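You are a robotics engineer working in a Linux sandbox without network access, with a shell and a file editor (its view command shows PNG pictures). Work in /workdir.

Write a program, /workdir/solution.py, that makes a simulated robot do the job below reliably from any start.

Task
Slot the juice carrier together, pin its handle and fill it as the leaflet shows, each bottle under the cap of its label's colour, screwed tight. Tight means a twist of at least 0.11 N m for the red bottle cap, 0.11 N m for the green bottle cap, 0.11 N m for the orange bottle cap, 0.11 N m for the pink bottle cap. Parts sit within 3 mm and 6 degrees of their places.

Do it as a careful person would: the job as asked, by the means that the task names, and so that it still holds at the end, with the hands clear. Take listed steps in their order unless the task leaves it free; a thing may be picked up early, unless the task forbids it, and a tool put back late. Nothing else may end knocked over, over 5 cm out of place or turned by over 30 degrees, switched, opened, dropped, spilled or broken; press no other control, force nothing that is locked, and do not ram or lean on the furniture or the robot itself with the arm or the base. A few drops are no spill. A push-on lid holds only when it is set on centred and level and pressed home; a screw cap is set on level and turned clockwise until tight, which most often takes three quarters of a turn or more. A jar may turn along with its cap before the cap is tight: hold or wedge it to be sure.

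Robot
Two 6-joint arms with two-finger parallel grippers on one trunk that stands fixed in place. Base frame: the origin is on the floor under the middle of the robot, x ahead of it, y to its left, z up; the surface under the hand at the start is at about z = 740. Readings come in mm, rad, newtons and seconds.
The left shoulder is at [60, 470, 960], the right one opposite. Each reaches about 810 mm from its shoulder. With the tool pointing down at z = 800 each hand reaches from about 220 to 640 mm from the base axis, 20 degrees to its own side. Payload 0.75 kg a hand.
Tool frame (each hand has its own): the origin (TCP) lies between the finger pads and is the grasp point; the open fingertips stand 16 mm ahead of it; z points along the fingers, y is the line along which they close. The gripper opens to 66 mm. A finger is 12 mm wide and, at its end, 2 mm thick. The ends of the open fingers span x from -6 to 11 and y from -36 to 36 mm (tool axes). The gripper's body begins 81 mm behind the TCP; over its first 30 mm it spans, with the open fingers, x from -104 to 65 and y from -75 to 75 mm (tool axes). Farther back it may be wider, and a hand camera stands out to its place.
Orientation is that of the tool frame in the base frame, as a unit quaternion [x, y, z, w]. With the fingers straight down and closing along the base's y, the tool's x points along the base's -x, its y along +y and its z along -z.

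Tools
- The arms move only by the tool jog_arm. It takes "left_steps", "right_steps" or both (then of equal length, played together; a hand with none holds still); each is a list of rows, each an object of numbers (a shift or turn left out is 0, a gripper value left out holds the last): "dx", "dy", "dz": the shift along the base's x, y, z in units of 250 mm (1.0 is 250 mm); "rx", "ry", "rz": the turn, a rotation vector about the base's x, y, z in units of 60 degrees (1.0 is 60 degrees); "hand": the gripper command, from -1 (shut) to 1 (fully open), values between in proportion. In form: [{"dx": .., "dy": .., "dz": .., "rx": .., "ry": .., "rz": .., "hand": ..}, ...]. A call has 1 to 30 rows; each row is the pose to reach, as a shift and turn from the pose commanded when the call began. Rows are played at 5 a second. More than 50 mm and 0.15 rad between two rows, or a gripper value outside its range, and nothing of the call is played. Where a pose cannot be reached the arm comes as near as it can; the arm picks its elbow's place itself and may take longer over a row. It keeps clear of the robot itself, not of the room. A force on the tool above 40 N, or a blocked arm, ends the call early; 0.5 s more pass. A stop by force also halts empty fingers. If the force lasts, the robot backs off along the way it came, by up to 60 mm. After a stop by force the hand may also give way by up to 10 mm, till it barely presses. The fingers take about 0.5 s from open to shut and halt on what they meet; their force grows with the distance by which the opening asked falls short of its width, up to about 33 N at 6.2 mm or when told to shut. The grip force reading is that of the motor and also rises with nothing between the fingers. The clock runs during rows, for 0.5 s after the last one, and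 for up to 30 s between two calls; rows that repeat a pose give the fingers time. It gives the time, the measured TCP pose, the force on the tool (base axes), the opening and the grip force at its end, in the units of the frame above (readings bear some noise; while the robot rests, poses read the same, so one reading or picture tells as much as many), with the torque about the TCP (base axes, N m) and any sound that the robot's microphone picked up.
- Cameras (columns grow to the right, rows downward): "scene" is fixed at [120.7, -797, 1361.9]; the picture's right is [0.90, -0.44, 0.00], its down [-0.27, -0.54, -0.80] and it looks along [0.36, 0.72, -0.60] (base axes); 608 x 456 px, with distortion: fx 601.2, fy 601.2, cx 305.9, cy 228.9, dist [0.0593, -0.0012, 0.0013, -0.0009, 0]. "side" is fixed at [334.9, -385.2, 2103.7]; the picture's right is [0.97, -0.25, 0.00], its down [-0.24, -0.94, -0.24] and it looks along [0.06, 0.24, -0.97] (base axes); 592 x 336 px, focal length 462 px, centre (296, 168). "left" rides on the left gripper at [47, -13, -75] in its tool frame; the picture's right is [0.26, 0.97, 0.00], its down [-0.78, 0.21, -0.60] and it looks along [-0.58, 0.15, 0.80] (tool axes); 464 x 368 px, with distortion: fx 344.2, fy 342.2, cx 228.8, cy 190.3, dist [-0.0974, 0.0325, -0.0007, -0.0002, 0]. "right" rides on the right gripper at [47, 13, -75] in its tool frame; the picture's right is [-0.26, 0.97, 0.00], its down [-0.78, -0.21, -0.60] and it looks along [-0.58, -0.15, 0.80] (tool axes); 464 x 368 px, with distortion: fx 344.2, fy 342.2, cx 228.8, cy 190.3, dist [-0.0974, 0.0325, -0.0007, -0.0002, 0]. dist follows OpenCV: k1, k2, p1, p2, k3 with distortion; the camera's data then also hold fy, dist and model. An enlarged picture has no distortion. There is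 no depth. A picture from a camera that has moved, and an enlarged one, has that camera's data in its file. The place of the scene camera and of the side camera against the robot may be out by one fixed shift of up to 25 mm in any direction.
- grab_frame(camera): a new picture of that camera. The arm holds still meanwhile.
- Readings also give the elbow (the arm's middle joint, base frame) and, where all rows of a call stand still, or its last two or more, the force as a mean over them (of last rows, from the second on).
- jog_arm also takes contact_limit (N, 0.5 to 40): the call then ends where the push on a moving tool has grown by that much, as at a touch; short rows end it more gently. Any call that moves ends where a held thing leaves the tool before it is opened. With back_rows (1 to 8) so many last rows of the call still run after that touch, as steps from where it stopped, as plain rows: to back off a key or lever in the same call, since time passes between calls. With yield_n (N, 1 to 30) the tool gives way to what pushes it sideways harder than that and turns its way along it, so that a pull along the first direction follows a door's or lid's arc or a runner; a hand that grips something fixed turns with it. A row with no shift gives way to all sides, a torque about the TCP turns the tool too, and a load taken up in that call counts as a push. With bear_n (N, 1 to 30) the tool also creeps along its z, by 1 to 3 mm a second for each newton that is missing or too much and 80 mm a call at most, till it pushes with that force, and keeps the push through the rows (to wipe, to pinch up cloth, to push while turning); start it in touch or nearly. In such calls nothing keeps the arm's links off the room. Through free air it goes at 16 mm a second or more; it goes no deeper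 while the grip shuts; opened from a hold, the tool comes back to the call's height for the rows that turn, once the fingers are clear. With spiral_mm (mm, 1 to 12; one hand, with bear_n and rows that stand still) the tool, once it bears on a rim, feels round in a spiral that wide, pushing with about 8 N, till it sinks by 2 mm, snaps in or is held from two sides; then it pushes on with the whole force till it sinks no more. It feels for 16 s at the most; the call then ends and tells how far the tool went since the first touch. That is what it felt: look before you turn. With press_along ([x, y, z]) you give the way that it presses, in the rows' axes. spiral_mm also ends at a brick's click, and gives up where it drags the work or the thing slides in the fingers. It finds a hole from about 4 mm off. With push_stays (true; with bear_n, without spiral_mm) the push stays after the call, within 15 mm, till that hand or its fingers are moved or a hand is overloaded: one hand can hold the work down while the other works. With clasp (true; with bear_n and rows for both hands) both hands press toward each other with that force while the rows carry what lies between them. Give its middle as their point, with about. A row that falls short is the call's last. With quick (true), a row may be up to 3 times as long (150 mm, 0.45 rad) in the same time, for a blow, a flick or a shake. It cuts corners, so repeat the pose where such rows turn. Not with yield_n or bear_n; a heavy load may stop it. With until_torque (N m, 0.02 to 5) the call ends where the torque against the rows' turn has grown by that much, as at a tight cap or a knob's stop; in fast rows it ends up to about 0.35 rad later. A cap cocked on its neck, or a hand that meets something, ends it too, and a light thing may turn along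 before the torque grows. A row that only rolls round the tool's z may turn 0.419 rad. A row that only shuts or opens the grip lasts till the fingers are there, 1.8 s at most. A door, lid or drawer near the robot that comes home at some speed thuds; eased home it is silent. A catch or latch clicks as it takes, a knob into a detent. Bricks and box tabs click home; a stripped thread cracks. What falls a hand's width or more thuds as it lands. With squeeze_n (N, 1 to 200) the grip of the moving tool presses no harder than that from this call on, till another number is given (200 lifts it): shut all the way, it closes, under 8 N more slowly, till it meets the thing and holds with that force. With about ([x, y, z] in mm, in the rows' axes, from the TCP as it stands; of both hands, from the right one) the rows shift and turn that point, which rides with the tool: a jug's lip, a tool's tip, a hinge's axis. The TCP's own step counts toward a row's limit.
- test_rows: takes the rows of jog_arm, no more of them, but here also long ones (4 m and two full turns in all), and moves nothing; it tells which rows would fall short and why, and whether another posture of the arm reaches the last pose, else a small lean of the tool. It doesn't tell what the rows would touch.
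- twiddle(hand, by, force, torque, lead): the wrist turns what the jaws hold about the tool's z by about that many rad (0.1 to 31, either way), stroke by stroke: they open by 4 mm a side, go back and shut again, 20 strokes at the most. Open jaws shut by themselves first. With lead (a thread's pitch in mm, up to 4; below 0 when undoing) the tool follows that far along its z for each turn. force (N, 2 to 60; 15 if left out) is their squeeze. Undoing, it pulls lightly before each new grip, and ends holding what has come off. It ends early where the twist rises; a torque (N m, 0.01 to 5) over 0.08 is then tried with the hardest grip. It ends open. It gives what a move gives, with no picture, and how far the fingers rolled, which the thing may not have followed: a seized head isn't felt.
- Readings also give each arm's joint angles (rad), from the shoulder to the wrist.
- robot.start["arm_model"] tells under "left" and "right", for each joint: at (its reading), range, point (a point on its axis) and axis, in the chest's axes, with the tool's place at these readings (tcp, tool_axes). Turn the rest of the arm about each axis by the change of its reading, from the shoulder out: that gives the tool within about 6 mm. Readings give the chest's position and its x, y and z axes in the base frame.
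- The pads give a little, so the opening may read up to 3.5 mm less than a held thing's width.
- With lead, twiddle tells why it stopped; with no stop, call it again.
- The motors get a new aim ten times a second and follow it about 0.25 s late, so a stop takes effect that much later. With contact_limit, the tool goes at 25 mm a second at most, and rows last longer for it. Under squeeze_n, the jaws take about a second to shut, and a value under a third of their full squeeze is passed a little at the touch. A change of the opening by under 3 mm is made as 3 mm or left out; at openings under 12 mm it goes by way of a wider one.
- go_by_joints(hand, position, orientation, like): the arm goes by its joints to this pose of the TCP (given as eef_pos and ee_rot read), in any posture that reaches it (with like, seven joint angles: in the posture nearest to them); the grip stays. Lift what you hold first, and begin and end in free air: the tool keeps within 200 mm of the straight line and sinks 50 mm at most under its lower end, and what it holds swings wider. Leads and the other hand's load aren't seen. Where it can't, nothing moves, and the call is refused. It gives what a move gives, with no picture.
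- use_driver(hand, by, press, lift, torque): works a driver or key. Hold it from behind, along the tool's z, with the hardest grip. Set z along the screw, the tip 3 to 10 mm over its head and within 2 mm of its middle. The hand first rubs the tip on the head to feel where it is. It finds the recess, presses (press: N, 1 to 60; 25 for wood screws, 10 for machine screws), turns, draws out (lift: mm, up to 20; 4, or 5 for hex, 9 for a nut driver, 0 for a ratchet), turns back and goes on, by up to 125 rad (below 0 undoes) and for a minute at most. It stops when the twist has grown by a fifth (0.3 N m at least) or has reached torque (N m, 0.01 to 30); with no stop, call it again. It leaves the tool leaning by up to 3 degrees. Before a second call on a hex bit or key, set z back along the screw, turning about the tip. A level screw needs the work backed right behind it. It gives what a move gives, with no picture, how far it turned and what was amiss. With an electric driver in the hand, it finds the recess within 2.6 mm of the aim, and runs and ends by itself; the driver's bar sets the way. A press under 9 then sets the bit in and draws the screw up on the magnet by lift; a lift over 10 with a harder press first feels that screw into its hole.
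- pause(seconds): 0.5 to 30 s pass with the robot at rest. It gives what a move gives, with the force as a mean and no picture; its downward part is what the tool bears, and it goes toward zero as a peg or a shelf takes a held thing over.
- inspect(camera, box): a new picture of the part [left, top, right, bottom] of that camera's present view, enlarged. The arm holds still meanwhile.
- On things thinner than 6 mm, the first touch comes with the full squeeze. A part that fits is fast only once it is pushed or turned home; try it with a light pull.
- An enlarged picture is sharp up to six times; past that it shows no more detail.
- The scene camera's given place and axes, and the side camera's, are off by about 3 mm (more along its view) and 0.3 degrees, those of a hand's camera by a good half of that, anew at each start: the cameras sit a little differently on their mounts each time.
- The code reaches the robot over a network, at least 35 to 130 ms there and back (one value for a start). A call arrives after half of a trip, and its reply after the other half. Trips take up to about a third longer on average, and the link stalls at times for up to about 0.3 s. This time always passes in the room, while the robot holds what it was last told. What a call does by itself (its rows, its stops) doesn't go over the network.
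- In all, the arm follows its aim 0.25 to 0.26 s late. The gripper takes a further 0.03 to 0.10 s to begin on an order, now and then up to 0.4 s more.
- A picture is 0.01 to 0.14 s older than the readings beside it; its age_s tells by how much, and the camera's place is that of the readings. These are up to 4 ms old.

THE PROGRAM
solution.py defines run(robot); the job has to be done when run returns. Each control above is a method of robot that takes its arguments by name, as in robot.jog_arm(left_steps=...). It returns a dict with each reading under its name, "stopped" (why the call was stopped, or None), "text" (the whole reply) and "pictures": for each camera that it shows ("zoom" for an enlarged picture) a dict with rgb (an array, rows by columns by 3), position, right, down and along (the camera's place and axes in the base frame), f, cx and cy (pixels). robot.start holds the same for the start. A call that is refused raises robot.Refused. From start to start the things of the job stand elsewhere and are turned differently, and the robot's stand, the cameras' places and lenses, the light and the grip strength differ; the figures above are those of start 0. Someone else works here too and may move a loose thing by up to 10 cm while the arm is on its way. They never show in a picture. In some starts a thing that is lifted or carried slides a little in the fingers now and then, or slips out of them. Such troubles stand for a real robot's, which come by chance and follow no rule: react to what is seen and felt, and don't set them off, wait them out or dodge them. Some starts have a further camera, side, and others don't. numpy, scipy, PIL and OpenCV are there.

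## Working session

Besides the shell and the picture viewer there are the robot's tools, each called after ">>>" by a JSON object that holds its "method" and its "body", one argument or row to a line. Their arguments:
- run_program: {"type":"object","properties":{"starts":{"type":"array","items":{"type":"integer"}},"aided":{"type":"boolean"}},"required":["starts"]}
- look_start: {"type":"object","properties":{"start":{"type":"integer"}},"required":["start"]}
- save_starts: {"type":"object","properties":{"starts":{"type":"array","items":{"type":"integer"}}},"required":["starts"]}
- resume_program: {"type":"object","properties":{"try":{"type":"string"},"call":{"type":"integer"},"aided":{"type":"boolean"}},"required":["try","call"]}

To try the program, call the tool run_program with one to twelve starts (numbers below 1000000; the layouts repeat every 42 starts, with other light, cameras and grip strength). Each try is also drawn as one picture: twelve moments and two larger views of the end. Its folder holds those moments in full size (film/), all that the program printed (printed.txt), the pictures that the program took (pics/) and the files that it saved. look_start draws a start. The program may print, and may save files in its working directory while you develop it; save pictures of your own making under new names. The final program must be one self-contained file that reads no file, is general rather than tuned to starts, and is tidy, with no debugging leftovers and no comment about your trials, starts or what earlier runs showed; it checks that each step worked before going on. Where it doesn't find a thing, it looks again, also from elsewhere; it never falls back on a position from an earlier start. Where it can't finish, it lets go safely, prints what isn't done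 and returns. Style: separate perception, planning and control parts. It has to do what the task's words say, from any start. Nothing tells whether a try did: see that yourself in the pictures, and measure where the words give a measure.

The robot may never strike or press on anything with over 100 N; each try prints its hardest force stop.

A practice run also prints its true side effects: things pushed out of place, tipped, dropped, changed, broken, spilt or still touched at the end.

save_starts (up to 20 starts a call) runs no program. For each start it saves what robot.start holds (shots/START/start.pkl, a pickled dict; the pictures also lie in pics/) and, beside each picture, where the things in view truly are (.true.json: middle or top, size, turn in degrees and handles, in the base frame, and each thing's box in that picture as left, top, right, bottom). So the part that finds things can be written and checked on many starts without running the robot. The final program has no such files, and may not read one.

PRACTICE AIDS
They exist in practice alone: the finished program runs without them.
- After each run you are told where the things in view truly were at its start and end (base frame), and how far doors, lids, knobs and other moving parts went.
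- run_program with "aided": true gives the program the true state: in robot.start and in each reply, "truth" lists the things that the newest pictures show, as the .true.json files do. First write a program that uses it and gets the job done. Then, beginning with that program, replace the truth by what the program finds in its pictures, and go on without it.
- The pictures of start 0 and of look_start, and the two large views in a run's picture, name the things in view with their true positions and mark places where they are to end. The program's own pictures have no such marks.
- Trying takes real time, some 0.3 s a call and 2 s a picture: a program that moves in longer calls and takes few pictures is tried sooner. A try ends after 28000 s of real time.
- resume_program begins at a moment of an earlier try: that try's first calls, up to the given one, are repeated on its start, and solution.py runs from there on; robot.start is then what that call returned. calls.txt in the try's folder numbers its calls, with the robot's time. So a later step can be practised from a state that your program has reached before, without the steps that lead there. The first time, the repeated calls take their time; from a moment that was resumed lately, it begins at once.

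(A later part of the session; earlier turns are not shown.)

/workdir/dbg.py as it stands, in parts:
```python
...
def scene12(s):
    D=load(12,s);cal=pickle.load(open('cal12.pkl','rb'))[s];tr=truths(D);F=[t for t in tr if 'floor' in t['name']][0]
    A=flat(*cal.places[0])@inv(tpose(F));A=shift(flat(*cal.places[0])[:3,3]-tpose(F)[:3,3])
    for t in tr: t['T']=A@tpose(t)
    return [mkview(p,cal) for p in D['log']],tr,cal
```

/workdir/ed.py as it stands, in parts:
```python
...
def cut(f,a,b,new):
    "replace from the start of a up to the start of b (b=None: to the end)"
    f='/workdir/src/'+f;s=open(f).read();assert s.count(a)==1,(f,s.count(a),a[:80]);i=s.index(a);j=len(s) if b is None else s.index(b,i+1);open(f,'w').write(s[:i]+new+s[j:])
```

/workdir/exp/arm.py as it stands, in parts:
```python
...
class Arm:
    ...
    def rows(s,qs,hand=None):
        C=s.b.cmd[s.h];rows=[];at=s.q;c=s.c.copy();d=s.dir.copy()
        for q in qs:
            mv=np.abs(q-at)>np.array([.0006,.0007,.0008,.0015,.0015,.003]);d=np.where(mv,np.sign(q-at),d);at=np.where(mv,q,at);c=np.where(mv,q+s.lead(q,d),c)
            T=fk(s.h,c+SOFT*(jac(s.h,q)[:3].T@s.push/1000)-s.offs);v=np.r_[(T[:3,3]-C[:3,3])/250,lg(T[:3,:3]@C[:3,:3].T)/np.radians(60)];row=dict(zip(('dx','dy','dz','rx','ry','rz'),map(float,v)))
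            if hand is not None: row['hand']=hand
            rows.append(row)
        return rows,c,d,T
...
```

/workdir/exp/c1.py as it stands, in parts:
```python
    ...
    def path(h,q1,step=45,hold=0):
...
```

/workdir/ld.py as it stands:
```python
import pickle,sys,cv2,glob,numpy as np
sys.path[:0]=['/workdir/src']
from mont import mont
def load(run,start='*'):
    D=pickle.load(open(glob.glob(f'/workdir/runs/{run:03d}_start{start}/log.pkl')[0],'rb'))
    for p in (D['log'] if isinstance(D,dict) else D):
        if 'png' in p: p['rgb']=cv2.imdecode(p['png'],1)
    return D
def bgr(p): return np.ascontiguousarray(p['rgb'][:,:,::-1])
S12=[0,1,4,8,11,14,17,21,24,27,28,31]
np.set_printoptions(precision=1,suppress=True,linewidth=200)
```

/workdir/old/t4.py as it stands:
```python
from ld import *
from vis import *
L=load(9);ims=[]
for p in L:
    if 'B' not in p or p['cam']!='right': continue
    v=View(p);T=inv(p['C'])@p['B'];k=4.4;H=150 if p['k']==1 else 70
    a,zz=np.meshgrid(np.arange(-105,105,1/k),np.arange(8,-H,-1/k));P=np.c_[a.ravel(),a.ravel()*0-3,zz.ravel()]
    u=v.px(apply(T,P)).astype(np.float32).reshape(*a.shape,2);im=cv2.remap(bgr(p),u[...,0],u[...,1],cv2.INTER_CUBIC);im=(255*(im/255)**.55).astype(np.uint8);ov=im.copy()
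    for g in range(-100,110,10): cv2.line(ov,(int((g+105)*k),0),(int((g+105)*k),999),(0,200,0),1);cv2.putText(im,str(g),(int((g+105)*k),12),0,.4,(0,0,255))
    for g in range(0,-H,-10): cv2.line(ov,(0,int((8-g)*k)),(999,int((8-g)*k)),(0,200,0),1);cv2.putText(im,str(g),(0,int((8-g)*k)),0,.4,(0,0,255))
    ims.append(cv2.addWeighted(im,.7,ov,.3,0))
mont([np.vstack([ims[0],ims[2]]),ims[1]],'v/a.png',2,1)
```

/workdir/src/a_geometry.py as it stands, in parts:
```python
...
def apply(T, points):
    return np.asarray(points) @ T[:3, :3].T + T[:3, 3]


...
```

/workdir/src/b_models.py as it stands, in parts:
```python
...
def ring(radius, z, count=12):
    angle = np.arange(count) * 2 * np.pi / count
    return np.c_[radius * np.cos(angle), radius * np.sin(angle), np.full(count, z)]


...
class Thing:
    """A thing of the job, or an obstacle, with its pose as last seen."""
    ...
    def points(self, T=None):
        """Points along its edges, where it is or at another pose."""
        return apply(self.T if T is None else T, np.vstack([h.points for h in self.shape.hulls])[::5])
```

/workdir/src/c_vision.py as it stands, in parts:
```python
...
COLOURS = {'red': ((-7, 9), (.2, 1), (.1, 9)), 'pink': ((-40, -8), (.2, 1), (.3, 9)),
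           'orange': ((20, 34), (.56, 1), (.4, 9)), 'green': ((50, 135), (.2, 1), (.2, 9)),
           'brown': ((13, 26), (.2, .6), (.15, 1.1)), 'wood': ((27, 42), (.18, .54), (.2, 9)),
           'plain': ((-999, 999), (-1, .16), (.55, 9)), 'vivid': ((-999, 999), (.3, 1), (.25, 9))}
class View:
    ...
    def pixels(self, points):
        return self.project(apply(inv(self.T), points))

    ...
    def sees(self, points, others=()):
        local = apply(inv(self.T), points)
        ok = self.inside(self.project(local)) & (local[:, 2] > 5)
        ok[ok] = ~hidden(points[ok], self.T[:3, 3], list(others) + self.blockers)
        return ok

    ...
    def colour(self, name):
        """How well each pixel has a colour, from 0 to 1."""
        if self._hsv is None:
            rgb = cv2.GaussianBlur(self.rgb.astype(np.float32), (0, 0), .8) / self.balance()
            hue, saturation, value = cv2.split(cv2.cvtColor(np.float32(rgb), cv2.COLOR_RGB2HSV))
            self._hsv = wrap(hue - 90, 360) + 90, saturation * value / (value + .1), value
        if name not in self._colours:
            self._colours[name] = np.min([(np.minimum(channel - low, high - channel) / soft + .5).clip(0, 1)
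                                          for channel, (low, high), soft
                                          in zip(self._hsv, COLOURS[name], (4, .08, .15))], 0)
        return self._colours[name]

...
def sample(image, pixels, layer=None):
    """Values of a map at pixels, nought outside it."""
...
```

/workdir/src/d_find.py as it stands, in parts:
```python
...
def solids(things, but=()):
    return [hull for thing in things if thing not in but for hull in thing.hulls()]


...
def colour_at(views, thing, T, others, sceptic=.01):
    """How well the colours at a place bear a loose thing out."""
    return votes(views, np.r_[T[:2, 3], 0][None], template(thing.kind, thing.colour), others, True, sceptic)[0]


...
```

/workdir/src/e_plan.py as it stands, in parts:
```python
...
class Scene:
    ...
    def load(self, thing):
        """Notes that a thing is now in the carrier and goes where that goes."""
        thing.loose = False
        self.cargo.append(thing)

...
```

```bash
cd /workdir && tail -16 runs/028_start21/calls.txt | cut -c1-330; ls runs/028_start21 | head -30; cat runs/028_start21/printed.txt | tail; cat src/c_vision.py | sed -n 1,140p
```

```text
1533 2146.2 s jog_arm
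1534 2146.3 s grab_frame
1535 2146.5 s grab_frame
1536 2146.7 s grab_frame
1537 2148.1 s jog_arm
1538 2154.8 s jog_arm
1539 2160.0 s jog_arm
1540 2160.2 s grab_frame
1541 2160.3 s inspect
1542 2162.2 s jog_arm
1543 2163.6 s jog_arm
1544 2164.6 s jog_arm
1545 2165.7 s jog_arm
1546 2167.3 s jog_arm
1547 2168.9 s jog_arm
1548 2170.8 s jog_arm
calls.txt
ck18.bin
ck19.bin
ck20.bin
ck98.bin
ck99.bin
d074.jpg
d075.jpg
d076.jpg
d077.jpg
d078.jpg
d079.jpg
d080.jpg
d081.jpg
d082.jpg
d083.jpg
d084.jpg
d085.jpg
d086.jpg
d087.jpg
d088.jpg
d089.jpg
d090.jpg
d091.jpg
d092.jpg
d093.jpg
d094.jpg
d095.jpg
d096.jpg
d097.jpg
FAILED screwing the green cap tight <run_path>.Trouble: the fingers met something on their way in
== end call 1548 t 2170.8 real 1165
from b_models import *
# ======================================================================== perception: pictures


def spread(mm, degrees):
    """Expected error of a pose, per axis of a twist."""
    return np.r_[np.broadcast_to(mm, 3), np.broadcast_to(degrees, 3) * DEG]


def hidden(points, eye, hulls):
    """Which points have a solid between them and the eye."""
    out = np.zeros(len(points), bool)
    sights = eye - points
    lengths = np.linalg.norm(sights, axis=1)
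    for hull in hulls:
        offset = hull.centre - points
        along = np.clip((offset * sights).sum(1) / lengths, 0, lengths)
        near = np.flatnonzero(~out & ((offset ** 2).sum(1) - along ** 2 < hull.radius ** 2))
        if len(near):
            depth = -(points[near] @ hull.planes[:, :3].T + hull.planes[:, 3] + .2)
            rate = sights[near] @ hull.planes[:, :3].T
            t = depth / np.where(np.abs(rate) < 1e-9, 1e-9, rate)
            entering = rate <= -1e-9
            out[near] = np.where(entering, t, 0).max(1).clip(0) < np.where(entering, 1, t).min(1).clip(None, 1)
    return out


# Colours after white balance: range of hue (degrees), of saturation, and of value against the table's.
COLOURS = {'red': ((-7, 9), (.2, 1), (.1, 9)), 'pink': ((-40, -8), (.2, 1), (.3, 9)),
           'orange': ((20, 34), (.56, 1), (.4, 9)), 'green': ((50, 135), (.2, 1), (.2, 9)),
           'brown': ((13, 26), (.2, .6), (.15, 1.1)), 'wood': ((27, 42), (.18, .54), (.2, 9)),
           'plain': ((-999, 999), (-1, .16), (.55, 9)), 'vivid': ((-999, 999), (.3, 1), (.25, 9))}


class View:
    """One picture, the pose of its camera, and the solids of the robot in front of it."""

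    def __init__(self, picture, camera, joints=None):
        self.camera, self.joints, self.white, self.posture = camera, joints, None, {}
        self.rgb = np.ascontiguousarray(picture['rgb'][..., :3])
        self.size = np.array(self.rgb.shape[1::-1])
        self.f = np.array([picture['f'], picture.get('fy') or picture['f']])
        self.c = np.array([picture['cx'], picture['cy']]) - .5
        self.dist = np.zeros(5) if picture.get('dist') is None else np.array(picture['dist'], float)
        U, _, V = np.linalg.svd(np.c_[picture['right'], picture['down'], picture['along']])
        self.given = self.T = pose(U @ V, picture['position'])
        self.blockers = []
        self.doubt = spread(.3, .1)
        self.image = cv2.GaussianBlur(np.log(self.rgb.astype(np.float32) + 20), (0, 0), .6)
        self._directions, self._hsv, self._colours = None, None, {}

    def project(self, points):
        """Pixels of points given in the camera's frame."""
        u = points[..., :2] / np.maximum(points[..., 2:], 1e-3)
        k1, k2, p1, p2, k3 = self.dist
        x, y = u[..., :1].clip(-2, 2), u[..., 1:].clip(-2, 2)
        r = np.minimum(x * x + y * y, 1.5)
        skew = np.concatenate([2 * p1 * x * y + p2 * (r + 2 * x * x), p1 * (r + 2 * y * y) + 2 * p2 * x * y], -1)
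        return (u * (1 + r * (k1 + r * (k2 + r * k3))) + skew) * self.f + self.c

    def pixels(self, points):
        return self.project(apply(inv(self.T), points))

    def inside(self, pixels, border=3):
        return ((pixels > border) & (pixels < self.size - 1 - border)).all(-1)

    def scale(self, point):
        """Pixels per mm at a point."""
        return self.f[0] / max(apply(inv(self.T), point)[2], 20)

    def sees(self, points, others=()):
        local = apply(inv(self.T), points)
        ok = self.inside(self.project(local)) & (local[:, 2] > 5)
        ok[ok] = ~hidden(points[ok], self.T[:3, 3], list(others) + self.blockers)
        return ok

    def marks(self, shape, T, others=()):
        """The marks of a shape, in its own frame, that the picture should show."""
        eye = apply(inv(T), self.T[:3, 3])
        marks = shape.marks(eye)
        sight = unit(eye - marks[:, :3])
        marks = marks[np.maximum((sight * marks[:, 6:9]).sum(1), (sight * marks[:, 9:12]).sum(1)) > 0]
        marks = marks[~hidden(marks[:, :3], eye, shape.hulls)]
        return marks[self.sees(apply(T, marks[:, :3]), others)]

    def normals(self, marks, T):
        """Pixels of marks and the picture's directions across them; T leads into the camera's frame."""
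        points = apply(T, marks[:, :3])
        pixels = self.project(points)
        along = unit(self.project(points + .1 * marks[:, 3:6] @ T[:3, :3].T) - pixels)
        return pixels, along[:, ::-1] * [-1, 1]

    def edges_near(self, pixels, normals, radius):
        """Offsets and trust of the four strongest edges across each mark."""
        t = np.arange(-radius - 1, radius + 1.01, .5)
        profile = 0
        for aside in (-1.5, 0, 1.5):
            grid = (pixels + aside * normals[:, ::-1] * [-1, 1])[:, None] + t[:, None] * normals[:, None]
            profile = profile + cv2.remap(self.image, grid.astype(np.float32), None, cv2.INTER_LINEAR,
                                          borderMode=cv2.BORDER_REPLICATE) / 3
        change = profile[:, 2:] - profile[:, :-2]
        grey = change.mean(2)
        g = np.sqrt(grey ** 2 + 4 * ((change - grey[..., None]) ** 2).mean(2))
        before, here, after = g[:, :-2], g[:, 1:-1], g[:, 2:]
        peak = (here > before) & (here >= after)
        offset = np.where(peak, t[2:-2] + .25 * (before - after) / np.minimum(before - 2 * here + after, -1e-9), 0)
        best = np.argsort(-here * peak, 1)[:, :4]
        strength = np.take_along_axis(here * peak, best, 1)
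        trust = strength ** 2 / (strength ** 2 + .04 ** 2) * np.sqrt(strength / (strength[:, :1] + 1e-6))
        return np.take_along_axis(offset, best, 1), trust

    def blocked(self):
        """Mask of the pixels that the robot covers."""
        mask = np.zeros(self.rgb.shape[:2], np.uint8)
        for hull in self.blockers:
            points = apply(inv(self.T), hull.points)
            points = points[(points[:, 2] > 5) & (np.abs(points[:, :2]).max(1) < 4 * points[:, 2])]
            if len(points) > 2:
                outline = cv2.convexHull(self.project(points).clip(-9999, 9999).astype(np.int32))
                cv2.fillConvexPoly(mask, outline, 1)
        return cv2.dilate(mask, np.ones((11, 11))) > 0

    def balance(self):
        """The colour of the grey table in this picture."""
        if self.white is None:
            high, low = self.rgb.max(2), self.rgb.min(2)
            grey = (high - low < .25 * high) & (high > .6 * np.percentile(high, 80))
            self.white = np.median(self.rgb[grey], 0) if grey.any() else np.full(3, 128)
        return self.white

    def colour(self, name):
        """How well each pixel has a colour, from 0 to 1."""
        if self._hsv is None:
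            rgb = cv2.GaussianBlur(self.rgb.astype(np.float32), (0, 0), .8) / self.balance()
            hue, saturation, value = cv2.split(cv2.cvtColor(np.float32(rgb), cv2.COLOR_RGB2HSV))
            self._hsv = wrap(hue - 90, 360) + 90, saturation * value / (value + .1), value
        if name not in self._colours:
            self._colours[name] = np.min([(np.minimum(channel - low, high - channel) / soft + .5).clip(0, 1)
                                          for channel, (low, high), soft
                                          in zip(self._hsv, COLOURS[name], (4, .08, .15))], 0)
```

```bash
cd /workdir && ls runs | tr '\n' ' '; echo; grep -H "relocate\|moved?\|again\|slipped" runs/*/log.txt | cut -c1-200 | head -50; sed -n 225,320p src/c_vision.py
```

```text
003_start0 004_start0 005_start11 006_start11 007_start11 008_start11 009_start11 010_start11 011_start11 012_start0 012_start1 012_start11 012_start14 012_start17 012_start21 012_start24 012_start27 012_start28 012_start31 012_start4 012_start8 013_start0 014_start0 014_start11 015_start0 016_start0 016_start11 016_start21 017_start0 017_start11 017_start21 017_start4 018_start0 019_start0 020_start21 021_start21 022_start21 023_start21 024_start21 025_start21 026_start21 027_start21 028_start21 
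runs/028_start21/log.txt:again 0.87 0.84 0.99 0.87 [-0.7 0.2 0.4 | 0.2 5.1 -0.0]
runs/028_start21/log.txt:again 0.86 0.82 0.90 0.83 [0.1 0.1 -0.9 | 0.3 -3.0 0.0]
            matched = np.zeros((len(fits), 2))
            for i, j, marks, pixels, normals, radius, scale, offsets, trust in pairs:
                fit, view = fits[i], views[j - len(fits)]
                T = inv(view.T) @ fit.T
                points = apply(T, marks[:, :3])
                misses = offsets - ((view.project(points) - pixels) * normals).sum(1, keepdims=True)
                belief = trust * np.exp(-.5 * (misses / (radius / 3)) ** 2)
                belief /= belief.sum(1, keepdims=True) + .1
                weight = belief.sum(1)
                miss = (belief * misses).sum(1) / (weight + 1e-9)
                matched[i] += (weight > .5) @ marks[:, 12], marks[:, 12].sum()
                weight = weight * marks[:, 12] / (1.2 ** 2 + (.5 * scale) ** 2)
                g = normals * view.f
                g = np.c_[g, -(g * points[:, :2]).sum(1) / points[:, 2]] / points[:, 2:]
                own = g @ T[:3, :3]
                index = np.r_[6 * i:6 * i + 6, 6 * j:6 * j + 6]
                J = np.c_[own, np.cross(marks[:, :3], own), -g, -np.cross(points, g)] * doubts[index]
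                H[np.ix_(index, index)] += J.T @ (J * weight[:, None])
                b[index] += J.T @ (weight * miss)
            x = x + np.linalg.solve(H, b)
            for item, start, change in zip(fits + views, starts, (x * doubts).reshape(-1, 6)):
                item.T = start @ twist(change)
    covariance = np.linalg.inv(H) * np.outer(doubts, doubts)
    for i, fit in enumerate(fits):
        fit.count = matched[i, 1]
        fit.match = matched[i, 0] / max(fit.count, 10)
        fit.covariance = covariance[6 * i:6 * i + 6, 6 * i:6 * i + 6]
    for view, start in zip(views, starts[len(fits):]):
        view.T = start


class Calibration:
    """Errors of the arms and true places of the cameras, found from sightings of the carrier."""

    ARM_DOUBT = np.r_[.02, .008, .008, .045, .03, .045, spread([5, 5, 3], [.3, .3, .01]), spread(1.3, .2)]
    FIXED_DOUBT = spread(15, .35)

    def __init__(self):
        self.errors = {side: np.zeros(18) for side in SIDES}
        self.chains = dict(NOMINAL)
        self.places, self.sightings = [], []

    def camera_pose(self, camera, given, joints):
        """Where a camera truly is: a fixed one from its given pose, a hand's from the arm's joints."""
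        if camera not in SIDES:
            return given @ twist(self.errors.setdefault(camera, np.zeros(6)))
        return self.chains[camera].tool(joints) @ self.chains[camera].mount

    def count(self, camera):
        return sum(sighting[0] == camera for sighting in self.sightings)

    def add(self, view, fit):
        """Notes a free fit of the carrier, which stands at the last of the places."""
        noise = spread(.35, .12) if view.camera in SIDES else spread(.2, .05)
        root = np.linalg.cholesky(np.linalg.inv(fit.covariance + np.diag(noise ** 2))).T
        self.sightings.append((view.camera, view.given, view.joints, len(self.places) - 1, inv(view.T) @ fit.T, root))

    def solve(self, rounds=4):
        """Robust least squares; returns how far each sighting is from agreeing, in sigmas."""
        cameras = list(self.errors)
        starts = dict(zip(cameras, np.cumsum([0] + [len(self.errors[c]) for c in cameras])))
        prior = np.concatenate([self.ARM_DOUBT if c in SIDES else self.FIXED_DOUBT for c in cameras])
        size = len(prior) + 3 * len(self.places)
        for _ in range(rounds):
            H, b, misses = np.eye(size) * 1e-5, np.zeros(size), []
            H[:len(prior), :len(prior)] += np.diag(prior ** -2)
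            b[:len(prior)] = -np.concatenate([self.errors[c] for c in cameras]) / prior ** 2
            for camera, given, joints, place, seen, root in self.sightings:
                C, P = self.camera_pose(camera, given, joints), flat(*self.places[place])
                motions = motions_of(C, P[:3, 3])
                if camera in SIDES:
                    chain = self.chains[camera]
                    motions = np.vstack([chain.jacobian(joints, P[:3, 3]).T, motions_of(chain.foot, P[:3, 3]), motions])
                J = np.zeros((size, 6))
                J[starts[camera]:][:len(motions)] = motions
                J[len(prior) + 3 * place:][:3] = -np.eye(6)[[0, 1, 5]]
                J = root @ (J.reshape(-1, 3) @ P[:3, :3]).reshape(size, 6).T
                miss = root @ untwist(inv(P) @ C @ seen)
                misses.append(np.linalg.norm(miss) / 6 ** .5)
                weight = 1 / (1 + (misses[-1] / 3) ** 2)
                H += weight * J.T @ J
                b -= weight * J.T @ miss
            change = np.linalg.solve(H, b)
            for c in cameras:
                self.errors[c] = self.errors[c] + change[starts[c]:][:len(self.errors[c])]
            self.chains.update({side: Chain(side, self.errors[side]) for side in SIDES})
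            self.places = list(self.places + change[len(prior):].reshape(-1, 3))
        return np.array(misses)


def motions_of(frame, point):
    """How a point and its axes move under each of the six twists of a frame that carries it."""
    axes = frame[:3, :3].T
    return np.block([[axes, 0 * axes], [np.cross(axes, point - frame[:3, 3]), axes]])
```

```bash
cd /workdir && grep -n "nudged\|cap at\|close_in\|== step\|!c" runs/028_start21/log.txt | cut -c1-150 | head -60
```

```text
1:== step 17 screwing the orange cap tight call 815 t 0 real 0
4:close_in miss [-0.3 -0.2 -0.3]
14:cap at [3.8 -3.0 3.6 | 1.1 -2.1 0.0]
16:close_in miss [0.1 0.2 0.3]
22:  TRUE nudged [  7.2  -3.5 -85.6] | off [4.1 4.3] byaw -14.00 0 cap z 849.00 0 yaw -130.00 rel -116.00
43:cap at [0.3 -3.6 -0.9 | 4.3 -0.1 -146.3]
44:close_in miss [ 0.  -0.  -0.6]
45:  TRUE nudged [ -2.   -3.  -84.6] | off [-0.1 -0.1] byaw -112.00 0 cap z 849.00 0 yaw 122.00 rel -126.00
47:cap at [0.2 1.0 -0.5 | 1.2 -0.1 90.0]
48:== step 18 screwing the pink cap tight call 1015 t 1409.6 real 347
51:close_in miss [ 1.  -0.5  0.1]
61:cap at [1.3 -0.4 3.9 | 0.5 1.0 0.0]
63:close_in miss [ 0.2  0.6 -0. ]
70:  TRUE nudged [  1.7  -6.4 -85.9] | off [-1.2  5.2] byaw -70.00 0
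91:cap at [-5.3 3.8 -0.5 | -0.3 0.8 -146.3]
92:close_in miss [0.2 0.2 0.2]
93:  TRUE nudged [ -1.9   6.2 -85. ] | off [ 2.7 -0.6] byaw -162.00 0
95:cap at [1.6 1.5 -0.8 | -1.0 -3.8 90.0]
96:close_in miss [-0.4  0.1 -0.4]
97:  TRUE nudged [  2.8   0.4 -84.7] | off [-0.9  3. ] byaw -162.00 0
99:cap at [-2.7 -2.5 -0.4 | 0.9 0.2 90.0]
100:close_in miss [ 0.2  0.5 -0.1]
101:  TRUE nudged [ -3.3  -0.5 -85.1] | off [0.2 1.3] byaw -162.00 0
103:cap at [-0.3 -0.7 -0.7 | 0.8 -3.6 90.0]
104:== step 19 screwing the red cap tight call 1268 t 1761.7 real 748
107:close_in miss [-0.5  1.   0.9]
118:cap at [-0.1 -0.1 3.5 | -0.0 2.2 -0.0]
120:close_in miss [-0.4 -0.2  0.1]
129:  TRUE nudged [ -0.9   5.1 -85.5] | off [3.8 4.9] byaw 134.00 0 cap z 849.00 0 yaw -28.00 rel -162.00
146:   !c1457 jog_arm stopped in row 13 (right hand): the torque grew by the amount asked; the commanded pose is now the measured one ['stopped in row
151:cap at [-4.8 -4.3 -1.3 | 0.6 1.3 33.8]
152:close_in miss [ 1.2 -3.   3.2]
153:  TRUE nudged [  6.4   0.9 -84.2] | off [ 4.1 -0.9] byaw -54.00 0 cap z 848.00 0 yaw 124.00 rel 178.00
155:cap at [1.4 4.6 -1.2 | -1.2 0.9 -90.0]
156:close_in miss [-0.4 -0.1  2.4]
157:  TRUE nudged [ -4.2  -2.4 -84.3] | off [-1.7  2.4] byaw -54.00 0 cap z 848.00 0 yaw 124.00 rel 178.00
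159:cap at [-2.8 -1.4 -0.4 | -1.2 0.9 -90.0]
160:close_in miss [-0.3 -0.6  0.5]
161:  TRUE nudged [  2.8   0.4 -85.2] | off [2.1 0.2] byaw -55.00 0 cap z 848.00 0 yaw 124.00 rel 179.00
163:cap at [-0.6 2.7 -1.0 | -1.0 1.1 -90.0]
164:close_in miss [ 0.3 -0.2 -0.7]
165:  TRUE nudged [ -1.3  -1.9 -84.5] | off [ 2.7 -0.6] byaw -54.00 0 cap z 848.00 0 yaw 124.00 rel 178.00
166:== step 20 screwing the green cap tight call 1534 t 2146.2 real 1153
179:    self.close_in(arm, tool(plan.lean))
181:  File "solution.py", line 2044, in close_in
```

```bash
cd /workdir && grep -H "relocate\|moved?\|again\|slipped" runs/*/printed.txt | cut -c1-170 | head -40; ls runs/017_start0 | grep -v "^d[0-9]"; cat ed.py; cat dbg.py
```

```text
runs/014_start11/printed.txt:    self.relocate(thing)
runs/014_start11/printed.txt:  File "solution.py", line 2050, in relocate
runs/016_start0/printed.txt:moved? orange cap ['scene']
runs/016_start0/printed.txt:#12 c167 relocate orange cap scene+side+scene sure 0.41
runs/016_start0/printed.txt:#13 c169 relocate orange cap right sure 0.38
runs/016_start0/printed.txt:#14 c172 relocate orange cap left sure 0.36
runs/016_start0/printed.txt:#15 c175 relocate orange cap right m0.00/0 [-0.1 0.0 0.2 | 0.0 0.0 0.0] sd [0. 0. 0.] sure 0.44
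runs/016_start0/printed.txt:again [np.float64(0.86), np.float64(0.95), np.float64(0.84), np.float64(0.96)] [-1.9 -0.3 2.8 | -0.0 1.8 -0.1]
runs/016_start21/printed.txt:again [np.float64(0.8), np.float64(0.87)] [1.1 0.1 2.0 | 0.9 -0.1 -0.0]
runs/016_start21/printed.txt:again [np.float64(0.87), np.float64(0.93), np.float64(0.87), np.float64(0.94)] [-0.2 0.1 0.4 | 0.1 -0.4 -0.2]
runs/016_start21/printed.txt:again [np.float64(0.82), np.float64(0.44), np.float64(0.72), np.float64(0.94)] [0.1 -0.1 0.0 | 0.1 0.3 -0.4]
runs/016_start21/printed.txt:again [np.float64(0.75), np.float64(0.94), np.float64(0.72), np.float64(0.94)] [0.4 -0.1 -0.7 | -0.2 -0.4 -0.1]
runs/016_start21/printed.txt:again [np.float64(0.78), np.float64(0.94), np.float64(0.87), np.float64(0.94)] [1.6 -0.3 -2.6 | -0.4 -4.6 0.4]
runs/017_start0/printed.txt:moved? orange cap ['scene']
runs/017_start0/printed.txt:#9 c140 relocate orange cap scene+side+scene sure 0.41
runs/017_start0/printed.txt:#10 c142 relocate orange cap right sure 0.39
runs/017_start0/printed.txt:#11 c145 relocate orange cap left m0.00/0 [0.5 -0.3 0.0 | 0.0 0.0 0.0] sd [0. 0. 0.] sure 0.44
runs/017_start0/printed.txt:moved? orange cap ['scene']
runs/017_start0/printed.txt:#16 c188 relocate orange cap scene+side+scene sure 0.41
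runs/017_start0/printed.txt:#17 c190 relocate orange cap right sure 0.39
runs/017_start0/printed.txt:#18 c193 relocate orange cap left m0.00/0 [0.0 0.3 0.1 | 0.0 0.0 0.0] sd [0. 0. 0.] sure 0.47
runs/017_start0/printed.txt:moved? orange cap ['scene']
runs/017_start0/printed.txt:#24 c250 relocate orange cap scene+side+scene sure 0.40
runs/017_start0/printed.txt:#25 c252 relocate orange cap right sure 0.39
runs/017_start0/printed.txt:#26 c255 relocate orange cap left m0.00/0 [-0.2 -0.1 -0.2 | 0.0 0.0 0.0] sd [0. 0. 0.] sure 0.47
runs/017_start0/printed.txt:again 0.76 0.77 [0.5 -0.1 -3.4 | -0.0 0.3 0.0]
runs/017_start0/printed.txt:moved? orange cap ['scene']
runs/017_start0/printed.txt:#62 c632 relocate orange cap scene+side+scene sure 0.41
runs/017_start0/printed.txt:#63 c634 relocate orange cap right sure 0.39
runs/017_start0/printed.txt:#64 c637 relocate orange cap left m0.00/0 [-0.0 -0.1 0.2 | 0.0 0.0 0.0] sd [0. 0. 0.] sure 0.45
runs/017_start0/printed.txt:again 0.84 0.92 0.83 0.93 [1.5 0.6 1.2 | 0.1 -1.0 0.0]
runs/017_start0/printed.txt:again 0.85 0.93 0.84 0.94 [0.0 0.4 0.5 | 0.8 0.4 0.0]
runs/017_start0/printed.txt:again 0.73 0.96 0.73 0.95 [-0.4 0.0 1.4 | 0.0 -0.5 -0.0]
runs/017_start0/printed.txt:again 0.82 0.95 0.84 0.95 [0.0 0.2 1.2 | -0.5 0.3 -0.0]
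runs/017_start0/printed.txt:again 0.87 0.95 0.87 0.95 [-0.3 -0.0 -0.1 | 0.0 0.0 0.0]
runs/017_start0/printed.txt:moved? orange cap ['scene']
runs/017_start0/printed.txt:#77 c785 relocate orange cap scene+side+scene sure 0.41
runs/017_start0/printed.txt:#78 c787 relocate orange cap right sure 0.38
runs/017_start0/printed.txt:#79 c790 relocate orange cap left m0.00/0 [-0.1 0.2 -0.2 | 0.0 0.0 0.0] sd [0. 0. 0.] sure 0.43
runs/017_start0/printed.txt:again 0.80 0.93 0.79 0.93 [-1.7 -0.2 2.2 | -0.6 -0.2 0.0]
calls.txt
ck01.bin
ck02.bin
ck03.bin
ck04.bin
ck05.bin
ck06.bin
ck07.bin
ck08.bin
ck09.bin
ck10.bin
ck11.bin
ck12.bin
ck13.bin
ck14.bin
ck15.bin
ck16.bin
ck17.bin
ck98.bin
ck99.bin
film
film.png
pics
printed.txt
solution.py
def sub(f,a,b):
    f='/workdir/src/'+f;s=open(f).read();assert s.count(a)==1,(f,s.count(a),a[:80]);open(f,'w').write(s.replace(a,b))
def cut(f,a,b,new):
    "replace from the start of a up to the start of b (b=None: to the end)"
    f='/workdir/src/'+f;s=open(f).read();assert s.count(a)==1,(f,s.count(a),a[:80]);i=s.index(a);j=len(s) if b is None else s.index(b,i+1);open(f,'w').write(s[:i]+new+s[j:])
from ld import *
from c_vision import *
def mkview(p,cal):
    h=p['cam'];v=View(p,h);v.p=p;v.joints=NOMINAL[h].solve(v.given@inv(NOMINAL[h].mount)) if h in SIDES else None;repose(v,cal);return v
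def repose(v,cal):
    h=v.camera;v.T=cal.camera_pose(h,v.given,v.joints)
    if h in SIDES: v.blockers=[f.moved(v.T@inv(cal.chains[h].mount)).grown(1.5) for f in fingers(v.p['r'][h+'_gripper_width'])]
def draw(v,items,k=2,im=None,col=(0,255,0),others=(),gamma=1):
    if im is None: im=cv2.resize(np.ascontiguousarray(v.rgb[:,:,::-1]),None,fx=k,fy=k,interpolation=cv2.INTER_CUBIC);im=(255*(im/255)**gamma).astype(np.uint8)
    for sh,T in items:
        m=v.marks(sh,T,others)
        for u in v.pixels(apply(T,m[:,:3])): cv2.circle(im,tuple(np.round((u+.5)*k-.5).astype(int)),0 if k<2 else 1,col,-1)
    return im
def truths(D):
    out=[]
    for t in list(D['truth'])+[t for p in D['log'] for t in p['reply'].get('truth',[])]:
        if not any(o['name']==t['name'] and o['centre']==t['centre'] for o in out): out.append(t)
    return out
def tpose(t): return flat(*t['centre'][:2],t['yaw']*DEG,t['foot_top_z'][0])
def scene12(s):
    D=load(12,s);cal=pickle.load(open('cal12.pkl','rb'))[s];tr=truths(D);F=[t for t in tr if 'floor' in t['name']][0]
    A=flat(*cal.places[0])@inv(tpose(F));A=shift(flat(*cal.places[0])[:3,3]-tpose(F)[:3,3])
    for t in tr: t['T']=A@tpose(t)
    return [mkview(p,cal) for p in D['log']],tr,cal
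```

```bash
cd /workdir && cat show.py; python show.py 017 0 9 11; grep -n "found" runs/017_start0/printed.txt; cat t4.py
```

```text
import sys,glob,cv2,numpy as np
d=glob.glob('/workdir/runs/%03d_*start%s'%(int(sys.argv[1]),sys.argv[2]))[0]
ims=[cv2.imread(f'{d}/d{int(k):03d}.jpg') for k in sys.argv[3:]];w=max(i.shape[1] for i in ims)
im=np.vstack([np.pad(i,((0,0),(0,w-i.shape[1]),(0,0))) for i in ims]);k=min(1,1500/w,1500/len(im))
cv2.imwrite('/workdir/v/a.png',cv2.resize(im,None,fx=k,fy=k,interpolation=cv2.INTER_AREA))
20:found orange bottle 0.73 [ 646.4 -295.5]
21:found pink bottle 0.85 [ 544.7 -250.8]
22:found red bottle 0.71 [ 378.  -277.1]
23:found green bottle 0.82 [ 570.3 -169.5]
24:found orange cap 0.53 [ 253.5 -119.4]
25:found pink cap 0.81 [ 534.3 -398.9]
26:found red cap 0.84 [ 310.  -252.4]
27:found green cap 0.91 [ 615.1 -413.9]
28:found pin 0.87 [288.3  36.2]
29:found pin 0.87 [297.6 147.6]
from dbg import *
from d_find import *
import time
ims=[]
for s in (map(int,sys.argv[1:]) if sys.argv[1:] else S12):
    V,tr,cal=scene12(s);t0=time.time();F=flat(*cal.places[0])
    things=[Thing('floor',F)];R=find_rack(V,solids(things));things+=R;b=[t for t in tr if 'handle' in t['name']][0];print(s,'rack %.1f'%gap(b['T'],R[-1].T),end=' ')
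    L=find_leaflet([v for v in V if v.p['tag']!='calib'],solids(things));print('leaf',L.T[:2,3],'%.2f'%refine(V,L,solids(things)),end=' ');things.append(L)
    for kind,cols in (('bottle',['green','orange','pink','red']),('cap',['green','orange','pink','red']),('pin',[None]*2)):
        for c in cols:
            t,m=find_loose(V,kind,c,solids(things))
            k=min([o for o in tr if kind in o['name'].split()[-1]],key=lambda o:gap(o['T'],t.T));d=inv(k['T']@shift(0,-15.5*(kind=='pin'),0))@t.T
            print('%.0f:%.0f'%(m*100,np.linalg.norm(d[:2,3]))+('/%.0f'%(yaw_of(d)/DEG) if kind=='pin' else ''),end=' ');things.append(t)
    print('label %.2f'%label_side(V,F,solids(things)),'table',np.array(find_table(V,things)),end=' ');things+=find_strangers(V,things);print(len(things)-19,'%.0fs'%(time.time()-t0))
    im=draw(V[0],[(t.shape,t.T) for t in things],1)
    for t in things[19:]:
        for u in V[0].pixels(t.hulls()[0].points): cv2.circle(im,tuple(u.astype(int)),0,(255,0,255))
    ims.append(im)
    pickle.dump(dict(things=[(t.kind,t.T,t.colour) for t in things],table=find_table(V,[t for t in things if t.kind!='stranger']),errors=cal.errors),open(f'old/world{s}.pkl','wb'))
mont([ims[i] for i in(0,2,6,7,8,10)],'v/a.png',3,1)
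```

View /workdir/v/a.png

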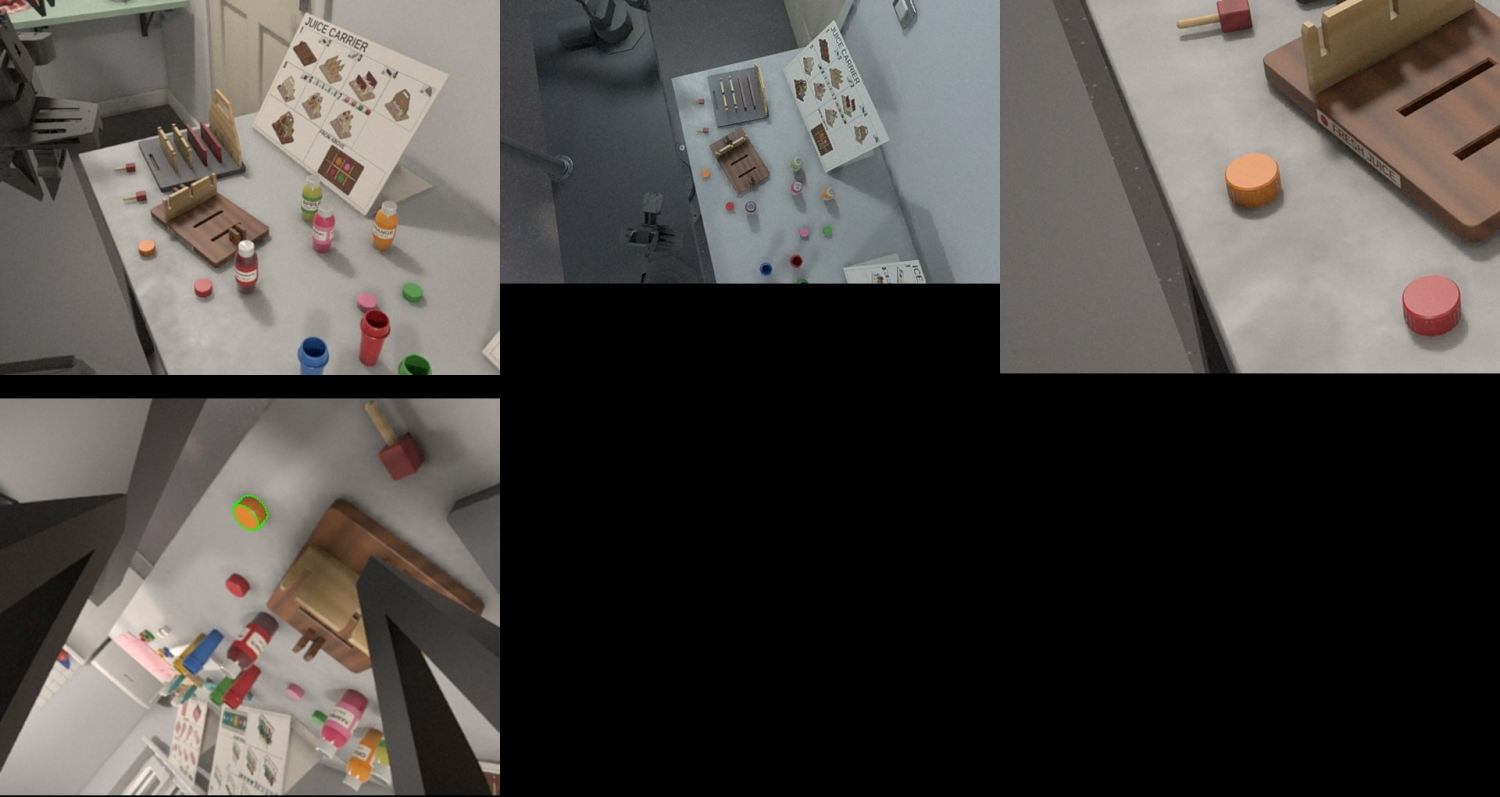

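```bash
cd /workdir && cat > t12.py <<'E'
from dbg import *
from d_find import *
for s in S12:
    V,tr,cal=scene12(s);W=pickle.load(open(f'old/world{s}.pkl','rb'));th=[Thing(k,T,c) for k,T,c in W['things']]
    out=[]
    for t in th:
        if t.kind=='cap' and t.colour=='orange' or t.kind=='handle' or t.kind=='floor':
            P=apply(t.T,{'cap':ring(6,15,6),'handle':[(x,y,75) for x in(-40,0,40) for y in(-3.3,3.3)],'floor':[(x,y,16) for x in(-26,26) for y in (-50,0,50)]}[t.kind]);rows=[]
            for v in V:
                ok=v.sees(P,solids(th,[t] if t.kind=='cap' else []))
                if ok.sum()>2:
                    v.colour('orange');rows.append([np.median(sample(c,v.pixels(P[ok]))) for c in v._hsv])
            r=np.array(rows)
            if len(r): out.append('%s h%.0f-%.0f s%.2f-%.2f v%.2f-%.2f'%(t.kind,*[f(r[:,i]) for i in range(3) for f in(np.min,np.max)])+(' low: %.0f %.2f %.2f'%tuple(r[r[:,1].argmin()]) if t.kind=='cap' else ''))
    print(s,' | '.join(out))
    print('    ',[ '%s%s %.2f'%(t.colour[0] if t.colour else '',t.kind[0],min([colour_at([v],t,t.T,solids(th,[t])) for v in V if v.sees(t.points(),solids(th,[t])).mean()>.85]+[9])) for t in th if t.loose])
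E
python t12.py
```

```text
0 floor h18-22 s0.28-0.49 v0.61-0.76 | handle h31-34 s0.26-0.47 v0.59-0.75 | cap h23-28 s0.49-0.83 v1.10-1.58 low: 23 0.49 1.58
     ['gb 0.64', 'ob 0.13', 'pb 0.66', 'rb 0.00', 'gc 0.66', 'oc 0.00', 'pc 0.66', 'rc 0.64', 'p 0.77', 'p 0.00']
1 floor h17-23 s0.26-0.49 v0.50-0.77 | handle h31-35 s0.33-0.44 v0.57-0.79 | cap h25-28 s0.61-0.79 v1.26-1.45 low: 28 0.61 1.27
     ['gb 0.85', 'ob 0.51', 'pb 0.00', 'rb 0.00', 'gc 0.00', 'oc 0.66', 'pc 0.88', 'rc 0.72', 'p 0.99', 'p 0.99']
4 floor h15-22 s0.21-0.49 v0.58-0.81 | handle h29-36 s0.19-0.43 v0.50-0.63 | cap h24-28 s0.64-0.83 v0.92-1.51 low: 24 0.64 1.37
     ['gb 0.85', 'ob 0.00', 'pb 0.85', 'rb 0.70', 'gc 0.68', 'oc 0.66', 'pc 0.00', 'rc 0.62', 'p 0.00', 'p 0.00']
8 floor h17-22 s0.25-0.49 v0.46-0.79 | handle h27-35 s0.29-0.43 v0.45-0.92 | cap h25-29 s0.60-0.84 v1.28-1.63 low: 25 0.60 1.42
     ['gb 0.85', 'ob 0.63', 'pb 0.85', 'rb 0.85', 'gc 0.79', 'oc 0.45', 'pc 0.83', 'rc 0.83', 'p 0.99', 'p 0.99']
11 floor h18-22 s0.26-0.51 v0.61-0.90 | handle h32-35 s0.35-0.45 v0.49-0.99 | cap h24-28 s0.65-0.81 v1.30-1.51 low: 24 0.65 1.45
     ['gb 0.67', 'ob 0.71', 'pb 0.83', 'rb 0.67', 'gc 0.87', 'oc 0.66', 'pc 0.84', 'rc 0.97', 'p 0.99', 'p 0.00']
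14 floor h16-22 s0.24-0.49 v0.59-0.77 | handle h30-37 s0.27-0.43 v0.59-0.87 | cap h23-27 s0.60-0.79 v1.09-1.23 low: 24 0.60 1.18
     ['gb 0.85', 'ob 0.82', 'pb 0.84', 'rb 0.76', 'gc 0.66', 'oc 0.63', 'pc 0.93', 'rc 0.99', 'p 0.00', 'p 0.93']
17 floor h16-22 s0.23-0.47 v0.60-0.86 | handle h31-34 s0.33-0.44 v0.56-0.87 | cap h25-27 s0.63-0.81 v1.20-1.49 low: 25 0.63 1.47
     ['gb 0.85', 'ob -0.09', 'pb 0.78', 'rb 0.71', 'gc 0.67', 'oc 0.63', 'pc 0.83', 'rc 0.83', 'p 0.99', 'p 0.00']
21 floor h18-22 s0.22-0.48 v0.64-0.88 | handle h30-35 s0.26-0.42 v0.50-0.99 | cap h23-27 s0.62-0.82 v1.26-1.43 low: 23 0.62 1.39
     ['gb 0.85', 'ob 0.71', 'pb 0.85', 'rb 0.80', 'gc 0.00', 'oc 0.66', 'pc 0.91', 'rc 0.83', 'p 0.99', 'p 0.99']
24 floor h14-23 s0.21-0.53 v0.58-0.83 | handle h28-35 s0.35-0.43 v0.41-0.92 | cap h23-28 s0.54-0.82 v1.29-1.40 low: 23 0.54 1.40
     ['gb 0.64', 'ob 0.57', 'pb 0.85', 'rb 0.71', 'gc 0.83', 'oc 0.49', 'pc 0.89', 'rc 0.81', 'p 0.99', 'p 0.81']
27 floor h15-22 s0.18-0.47 v0.57-0.98 | handle h29-33 s0.32-0.43 v0.44-0.56 | cap h19-28 s0.34-0.85 v0.73-1.71 low: 19 0.34 1.71
     ['gb 0.70', 'ob 0.57', 'pb 0.58', 'rb 0.80', 'gc 0.80', 'oc 0.06', 'pc 0.91', 'rc 0.99', 'p 0.98', 'p 0.99']
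28 floor h17-21 s0.24-0.47 v0.54-0.97 | handle h31-35 s0.30-0.42 v0.58-1.11 | cap h23-27 s0.55-0.81 v1.17-1.62 low: 23 0.55 1.62
     ['gb 0.71', 'ob 0.61', 'pb 0.89', 'rb 0.67', 'gc 0.92', 'oc 0.29', 'pc 0.99', 'rc 0.93', 'p 0.99', 'p 0.99']
31 floor h18-23 s0.24-0.48 v0.56-0.81 | handle h28-34 s0.28-0.44 v0.51-0.58 | cap h13-27 s0.38-0.80 v1.03-1.41 low: 23 0.38 1.10
     ['gb 0.62', 'ob 0.71', 'pb 0.85', 'rb 0.80', 'gc 0.66', 'oc 0.00', 'pc 0.66', 'rc 0.66', 'p 0.88', 'p 0.73']
```

```bash
cd /workdir && cp -r src old/src_ctx7 && cat > /tmp/e1.py <<'E'
import sys;sys.path[:0]=['/workdir']
from ed import *
cut('c_vision.py',"COLOURS = {","\n\nclass View",'''COLOURS = [('red', (-7, 9), (.2, 1), (.1, 9)), ('pink', (-40, -8), (.2, 1), (.3, 9)),
           ('orange', (20, 34), (.56, 1), (.4, 9)), ('orange', (17, 29), (.3, 1), (1.06, 9)),
           ('green', (50, 135), (.2, 1), (.2, 9)), ('brown', (13, 26), (.2, .6), (.15, 1.1)),
           ('wood', (27, 42), (.18, .54), (.2, 9)), ('plain', (-999, 999), (-1, .16), (.55, 9)),
           ('vivid', (-999, 999), (.3, 1), (.25, 9))]
''')
cut('c_vision.py',"            self._colours[name] = np.min(","        return self._colours[name]",'''            fits = [[(np.minimum(channel - low, high - channel) / soft + .5).clip(0, 1)
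                     for channel, (low, high), soft in zip(self._hsv, ranges, (4, .08, .15))]
                    for colour, *ranges in COLOURS if colour == name]
            self._colours[name] = np.min(fits, 1).max(0)
''')
E
python /tmp/e1.py && grep -n "COLOURS" src/*.py && python t12.py | grep -o "'o[bc] [-0-9.]*'" | tr '\n' ' ' && python t4.py
```

```text
src/c_vision.py:29:COLOURS = [('red', (-7, 9), (.2, 1), (.1, 9)), ('pink', (-40, -8), (.2, 1), (.3, 9)),
src/c_vision.py:141:                    for colour, *ranges in COLOURS if colour == name]
'ob 0.25' 'oc 0.70' 'ob 0.63' 'oc 0.76' 'ob 0.00' 'oc 0.83' 'ob 0.63' 'oc 0.83' 'ob 0.74' 'oc 0.83' 'ob 0.82' 'oc 0.68' 'ob 0.07' 'oc 0.77' 'ob 0.85' 'oc 0.94' 'ob 0.64' 'oc 0.83' 'ob 0.57' 'oc 0.77' 'ob 0.61' 'oc 0.61' 'ob 0.71' 'oc 0.66' 0 rack 1.2 leaf [644.1 -13.5] 0.87 79:1 74:2 83:1 73:1 87:2 81:1 85:81 81:1 88:2/90 57:5/91 label 0.73 table [203.7 271. ] 4 13s
1 rack 0.5 leaf [698.5  98.7] 0.89 71:3 70:1 45:2 63:1 73:1 81:1 94:172 83:1 81:2/90 81:3/90 label 0.78 table [251.5 418. ] 4 12s
4 rack 1.0 leaf [672.2 153. ] 0.90 72:0 60:1 85:1 70:0 81:2 82:1 69:147 79:2 81:2/89 79:2/90 label 0.83 table [256. 472.] 4 13s
8 rack 1.4 leaf [671.7  26.4] 0.91 86:1 80:2 82:1 83:2 91:1 82:1 97:187 87:1 94:2/91 93:3/91 label 0.90 table [264.9 318.1] 4 12s
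11 rack 2.2 leaf [583.4 152.9] 0.91 78:2 80:1 83:1 73:2 91:2 90:2 91:137 88:2 86:1/90 66:2/90 label 0.77 table [173.1 419.6] 4 13s
14 rack 1.6 leaf [ 760.4 -113. ] 0.92 77:1 66:1 75:1 82:1 81:2 73:1 92:210 82:2 90:2/89 89:3/90 label 0.90 table [308.7 324.3] 4 13s
17 rack 0.7 leaf [ 707.  -142.7] 0.89 86:1 72:0 85:0 71:1 89:1 92:1 94:206 92:2 93:2/91 75:3/90 label 0.79 table [258.1 219. ] 4 12s
21 rack 0.8 leaf [661.1 -45.2] 0.85 82:1 72:1 74:1 67:1 67:1 88:2 92:211 85:1 92:2/91 89:3/90 label 0.79 table [205.9 270.8] 4 13s
24 rack 1.1 leaf [587.2  -1.5] 0.89 82:3 70:2 87:1 79:2 79:2 76:1 91:134 83:2 81:3/90 76:3/90 label 0.86 table [170. 322.] 4 13s
27 rack 0.8 leaf [635.3 101.9] 0.90 73:0 71:1 81:1 63:4 89:0 84:1 89:155 91:1 93:2/90 92:2/90 label 0.75 table [204.6 474. ] 4 14s
28 rack 0.9 leaf [600.7 147.6] 0.95 76:3 71:1 86:1 73:2 87:1 87:1 70:180 87:1 93:2/89 90:3/91 label 0.80 table [171.8 425.2] 4 13s
31 rack 1.5 leaf [712.3  -1.4] 0.92 79:4 69:1 86:1 69:1 78:0 66:1 93:118 75:1 91:2/90 86:2/89 label 0.86 table [264.1 274.2] 4 15s
```

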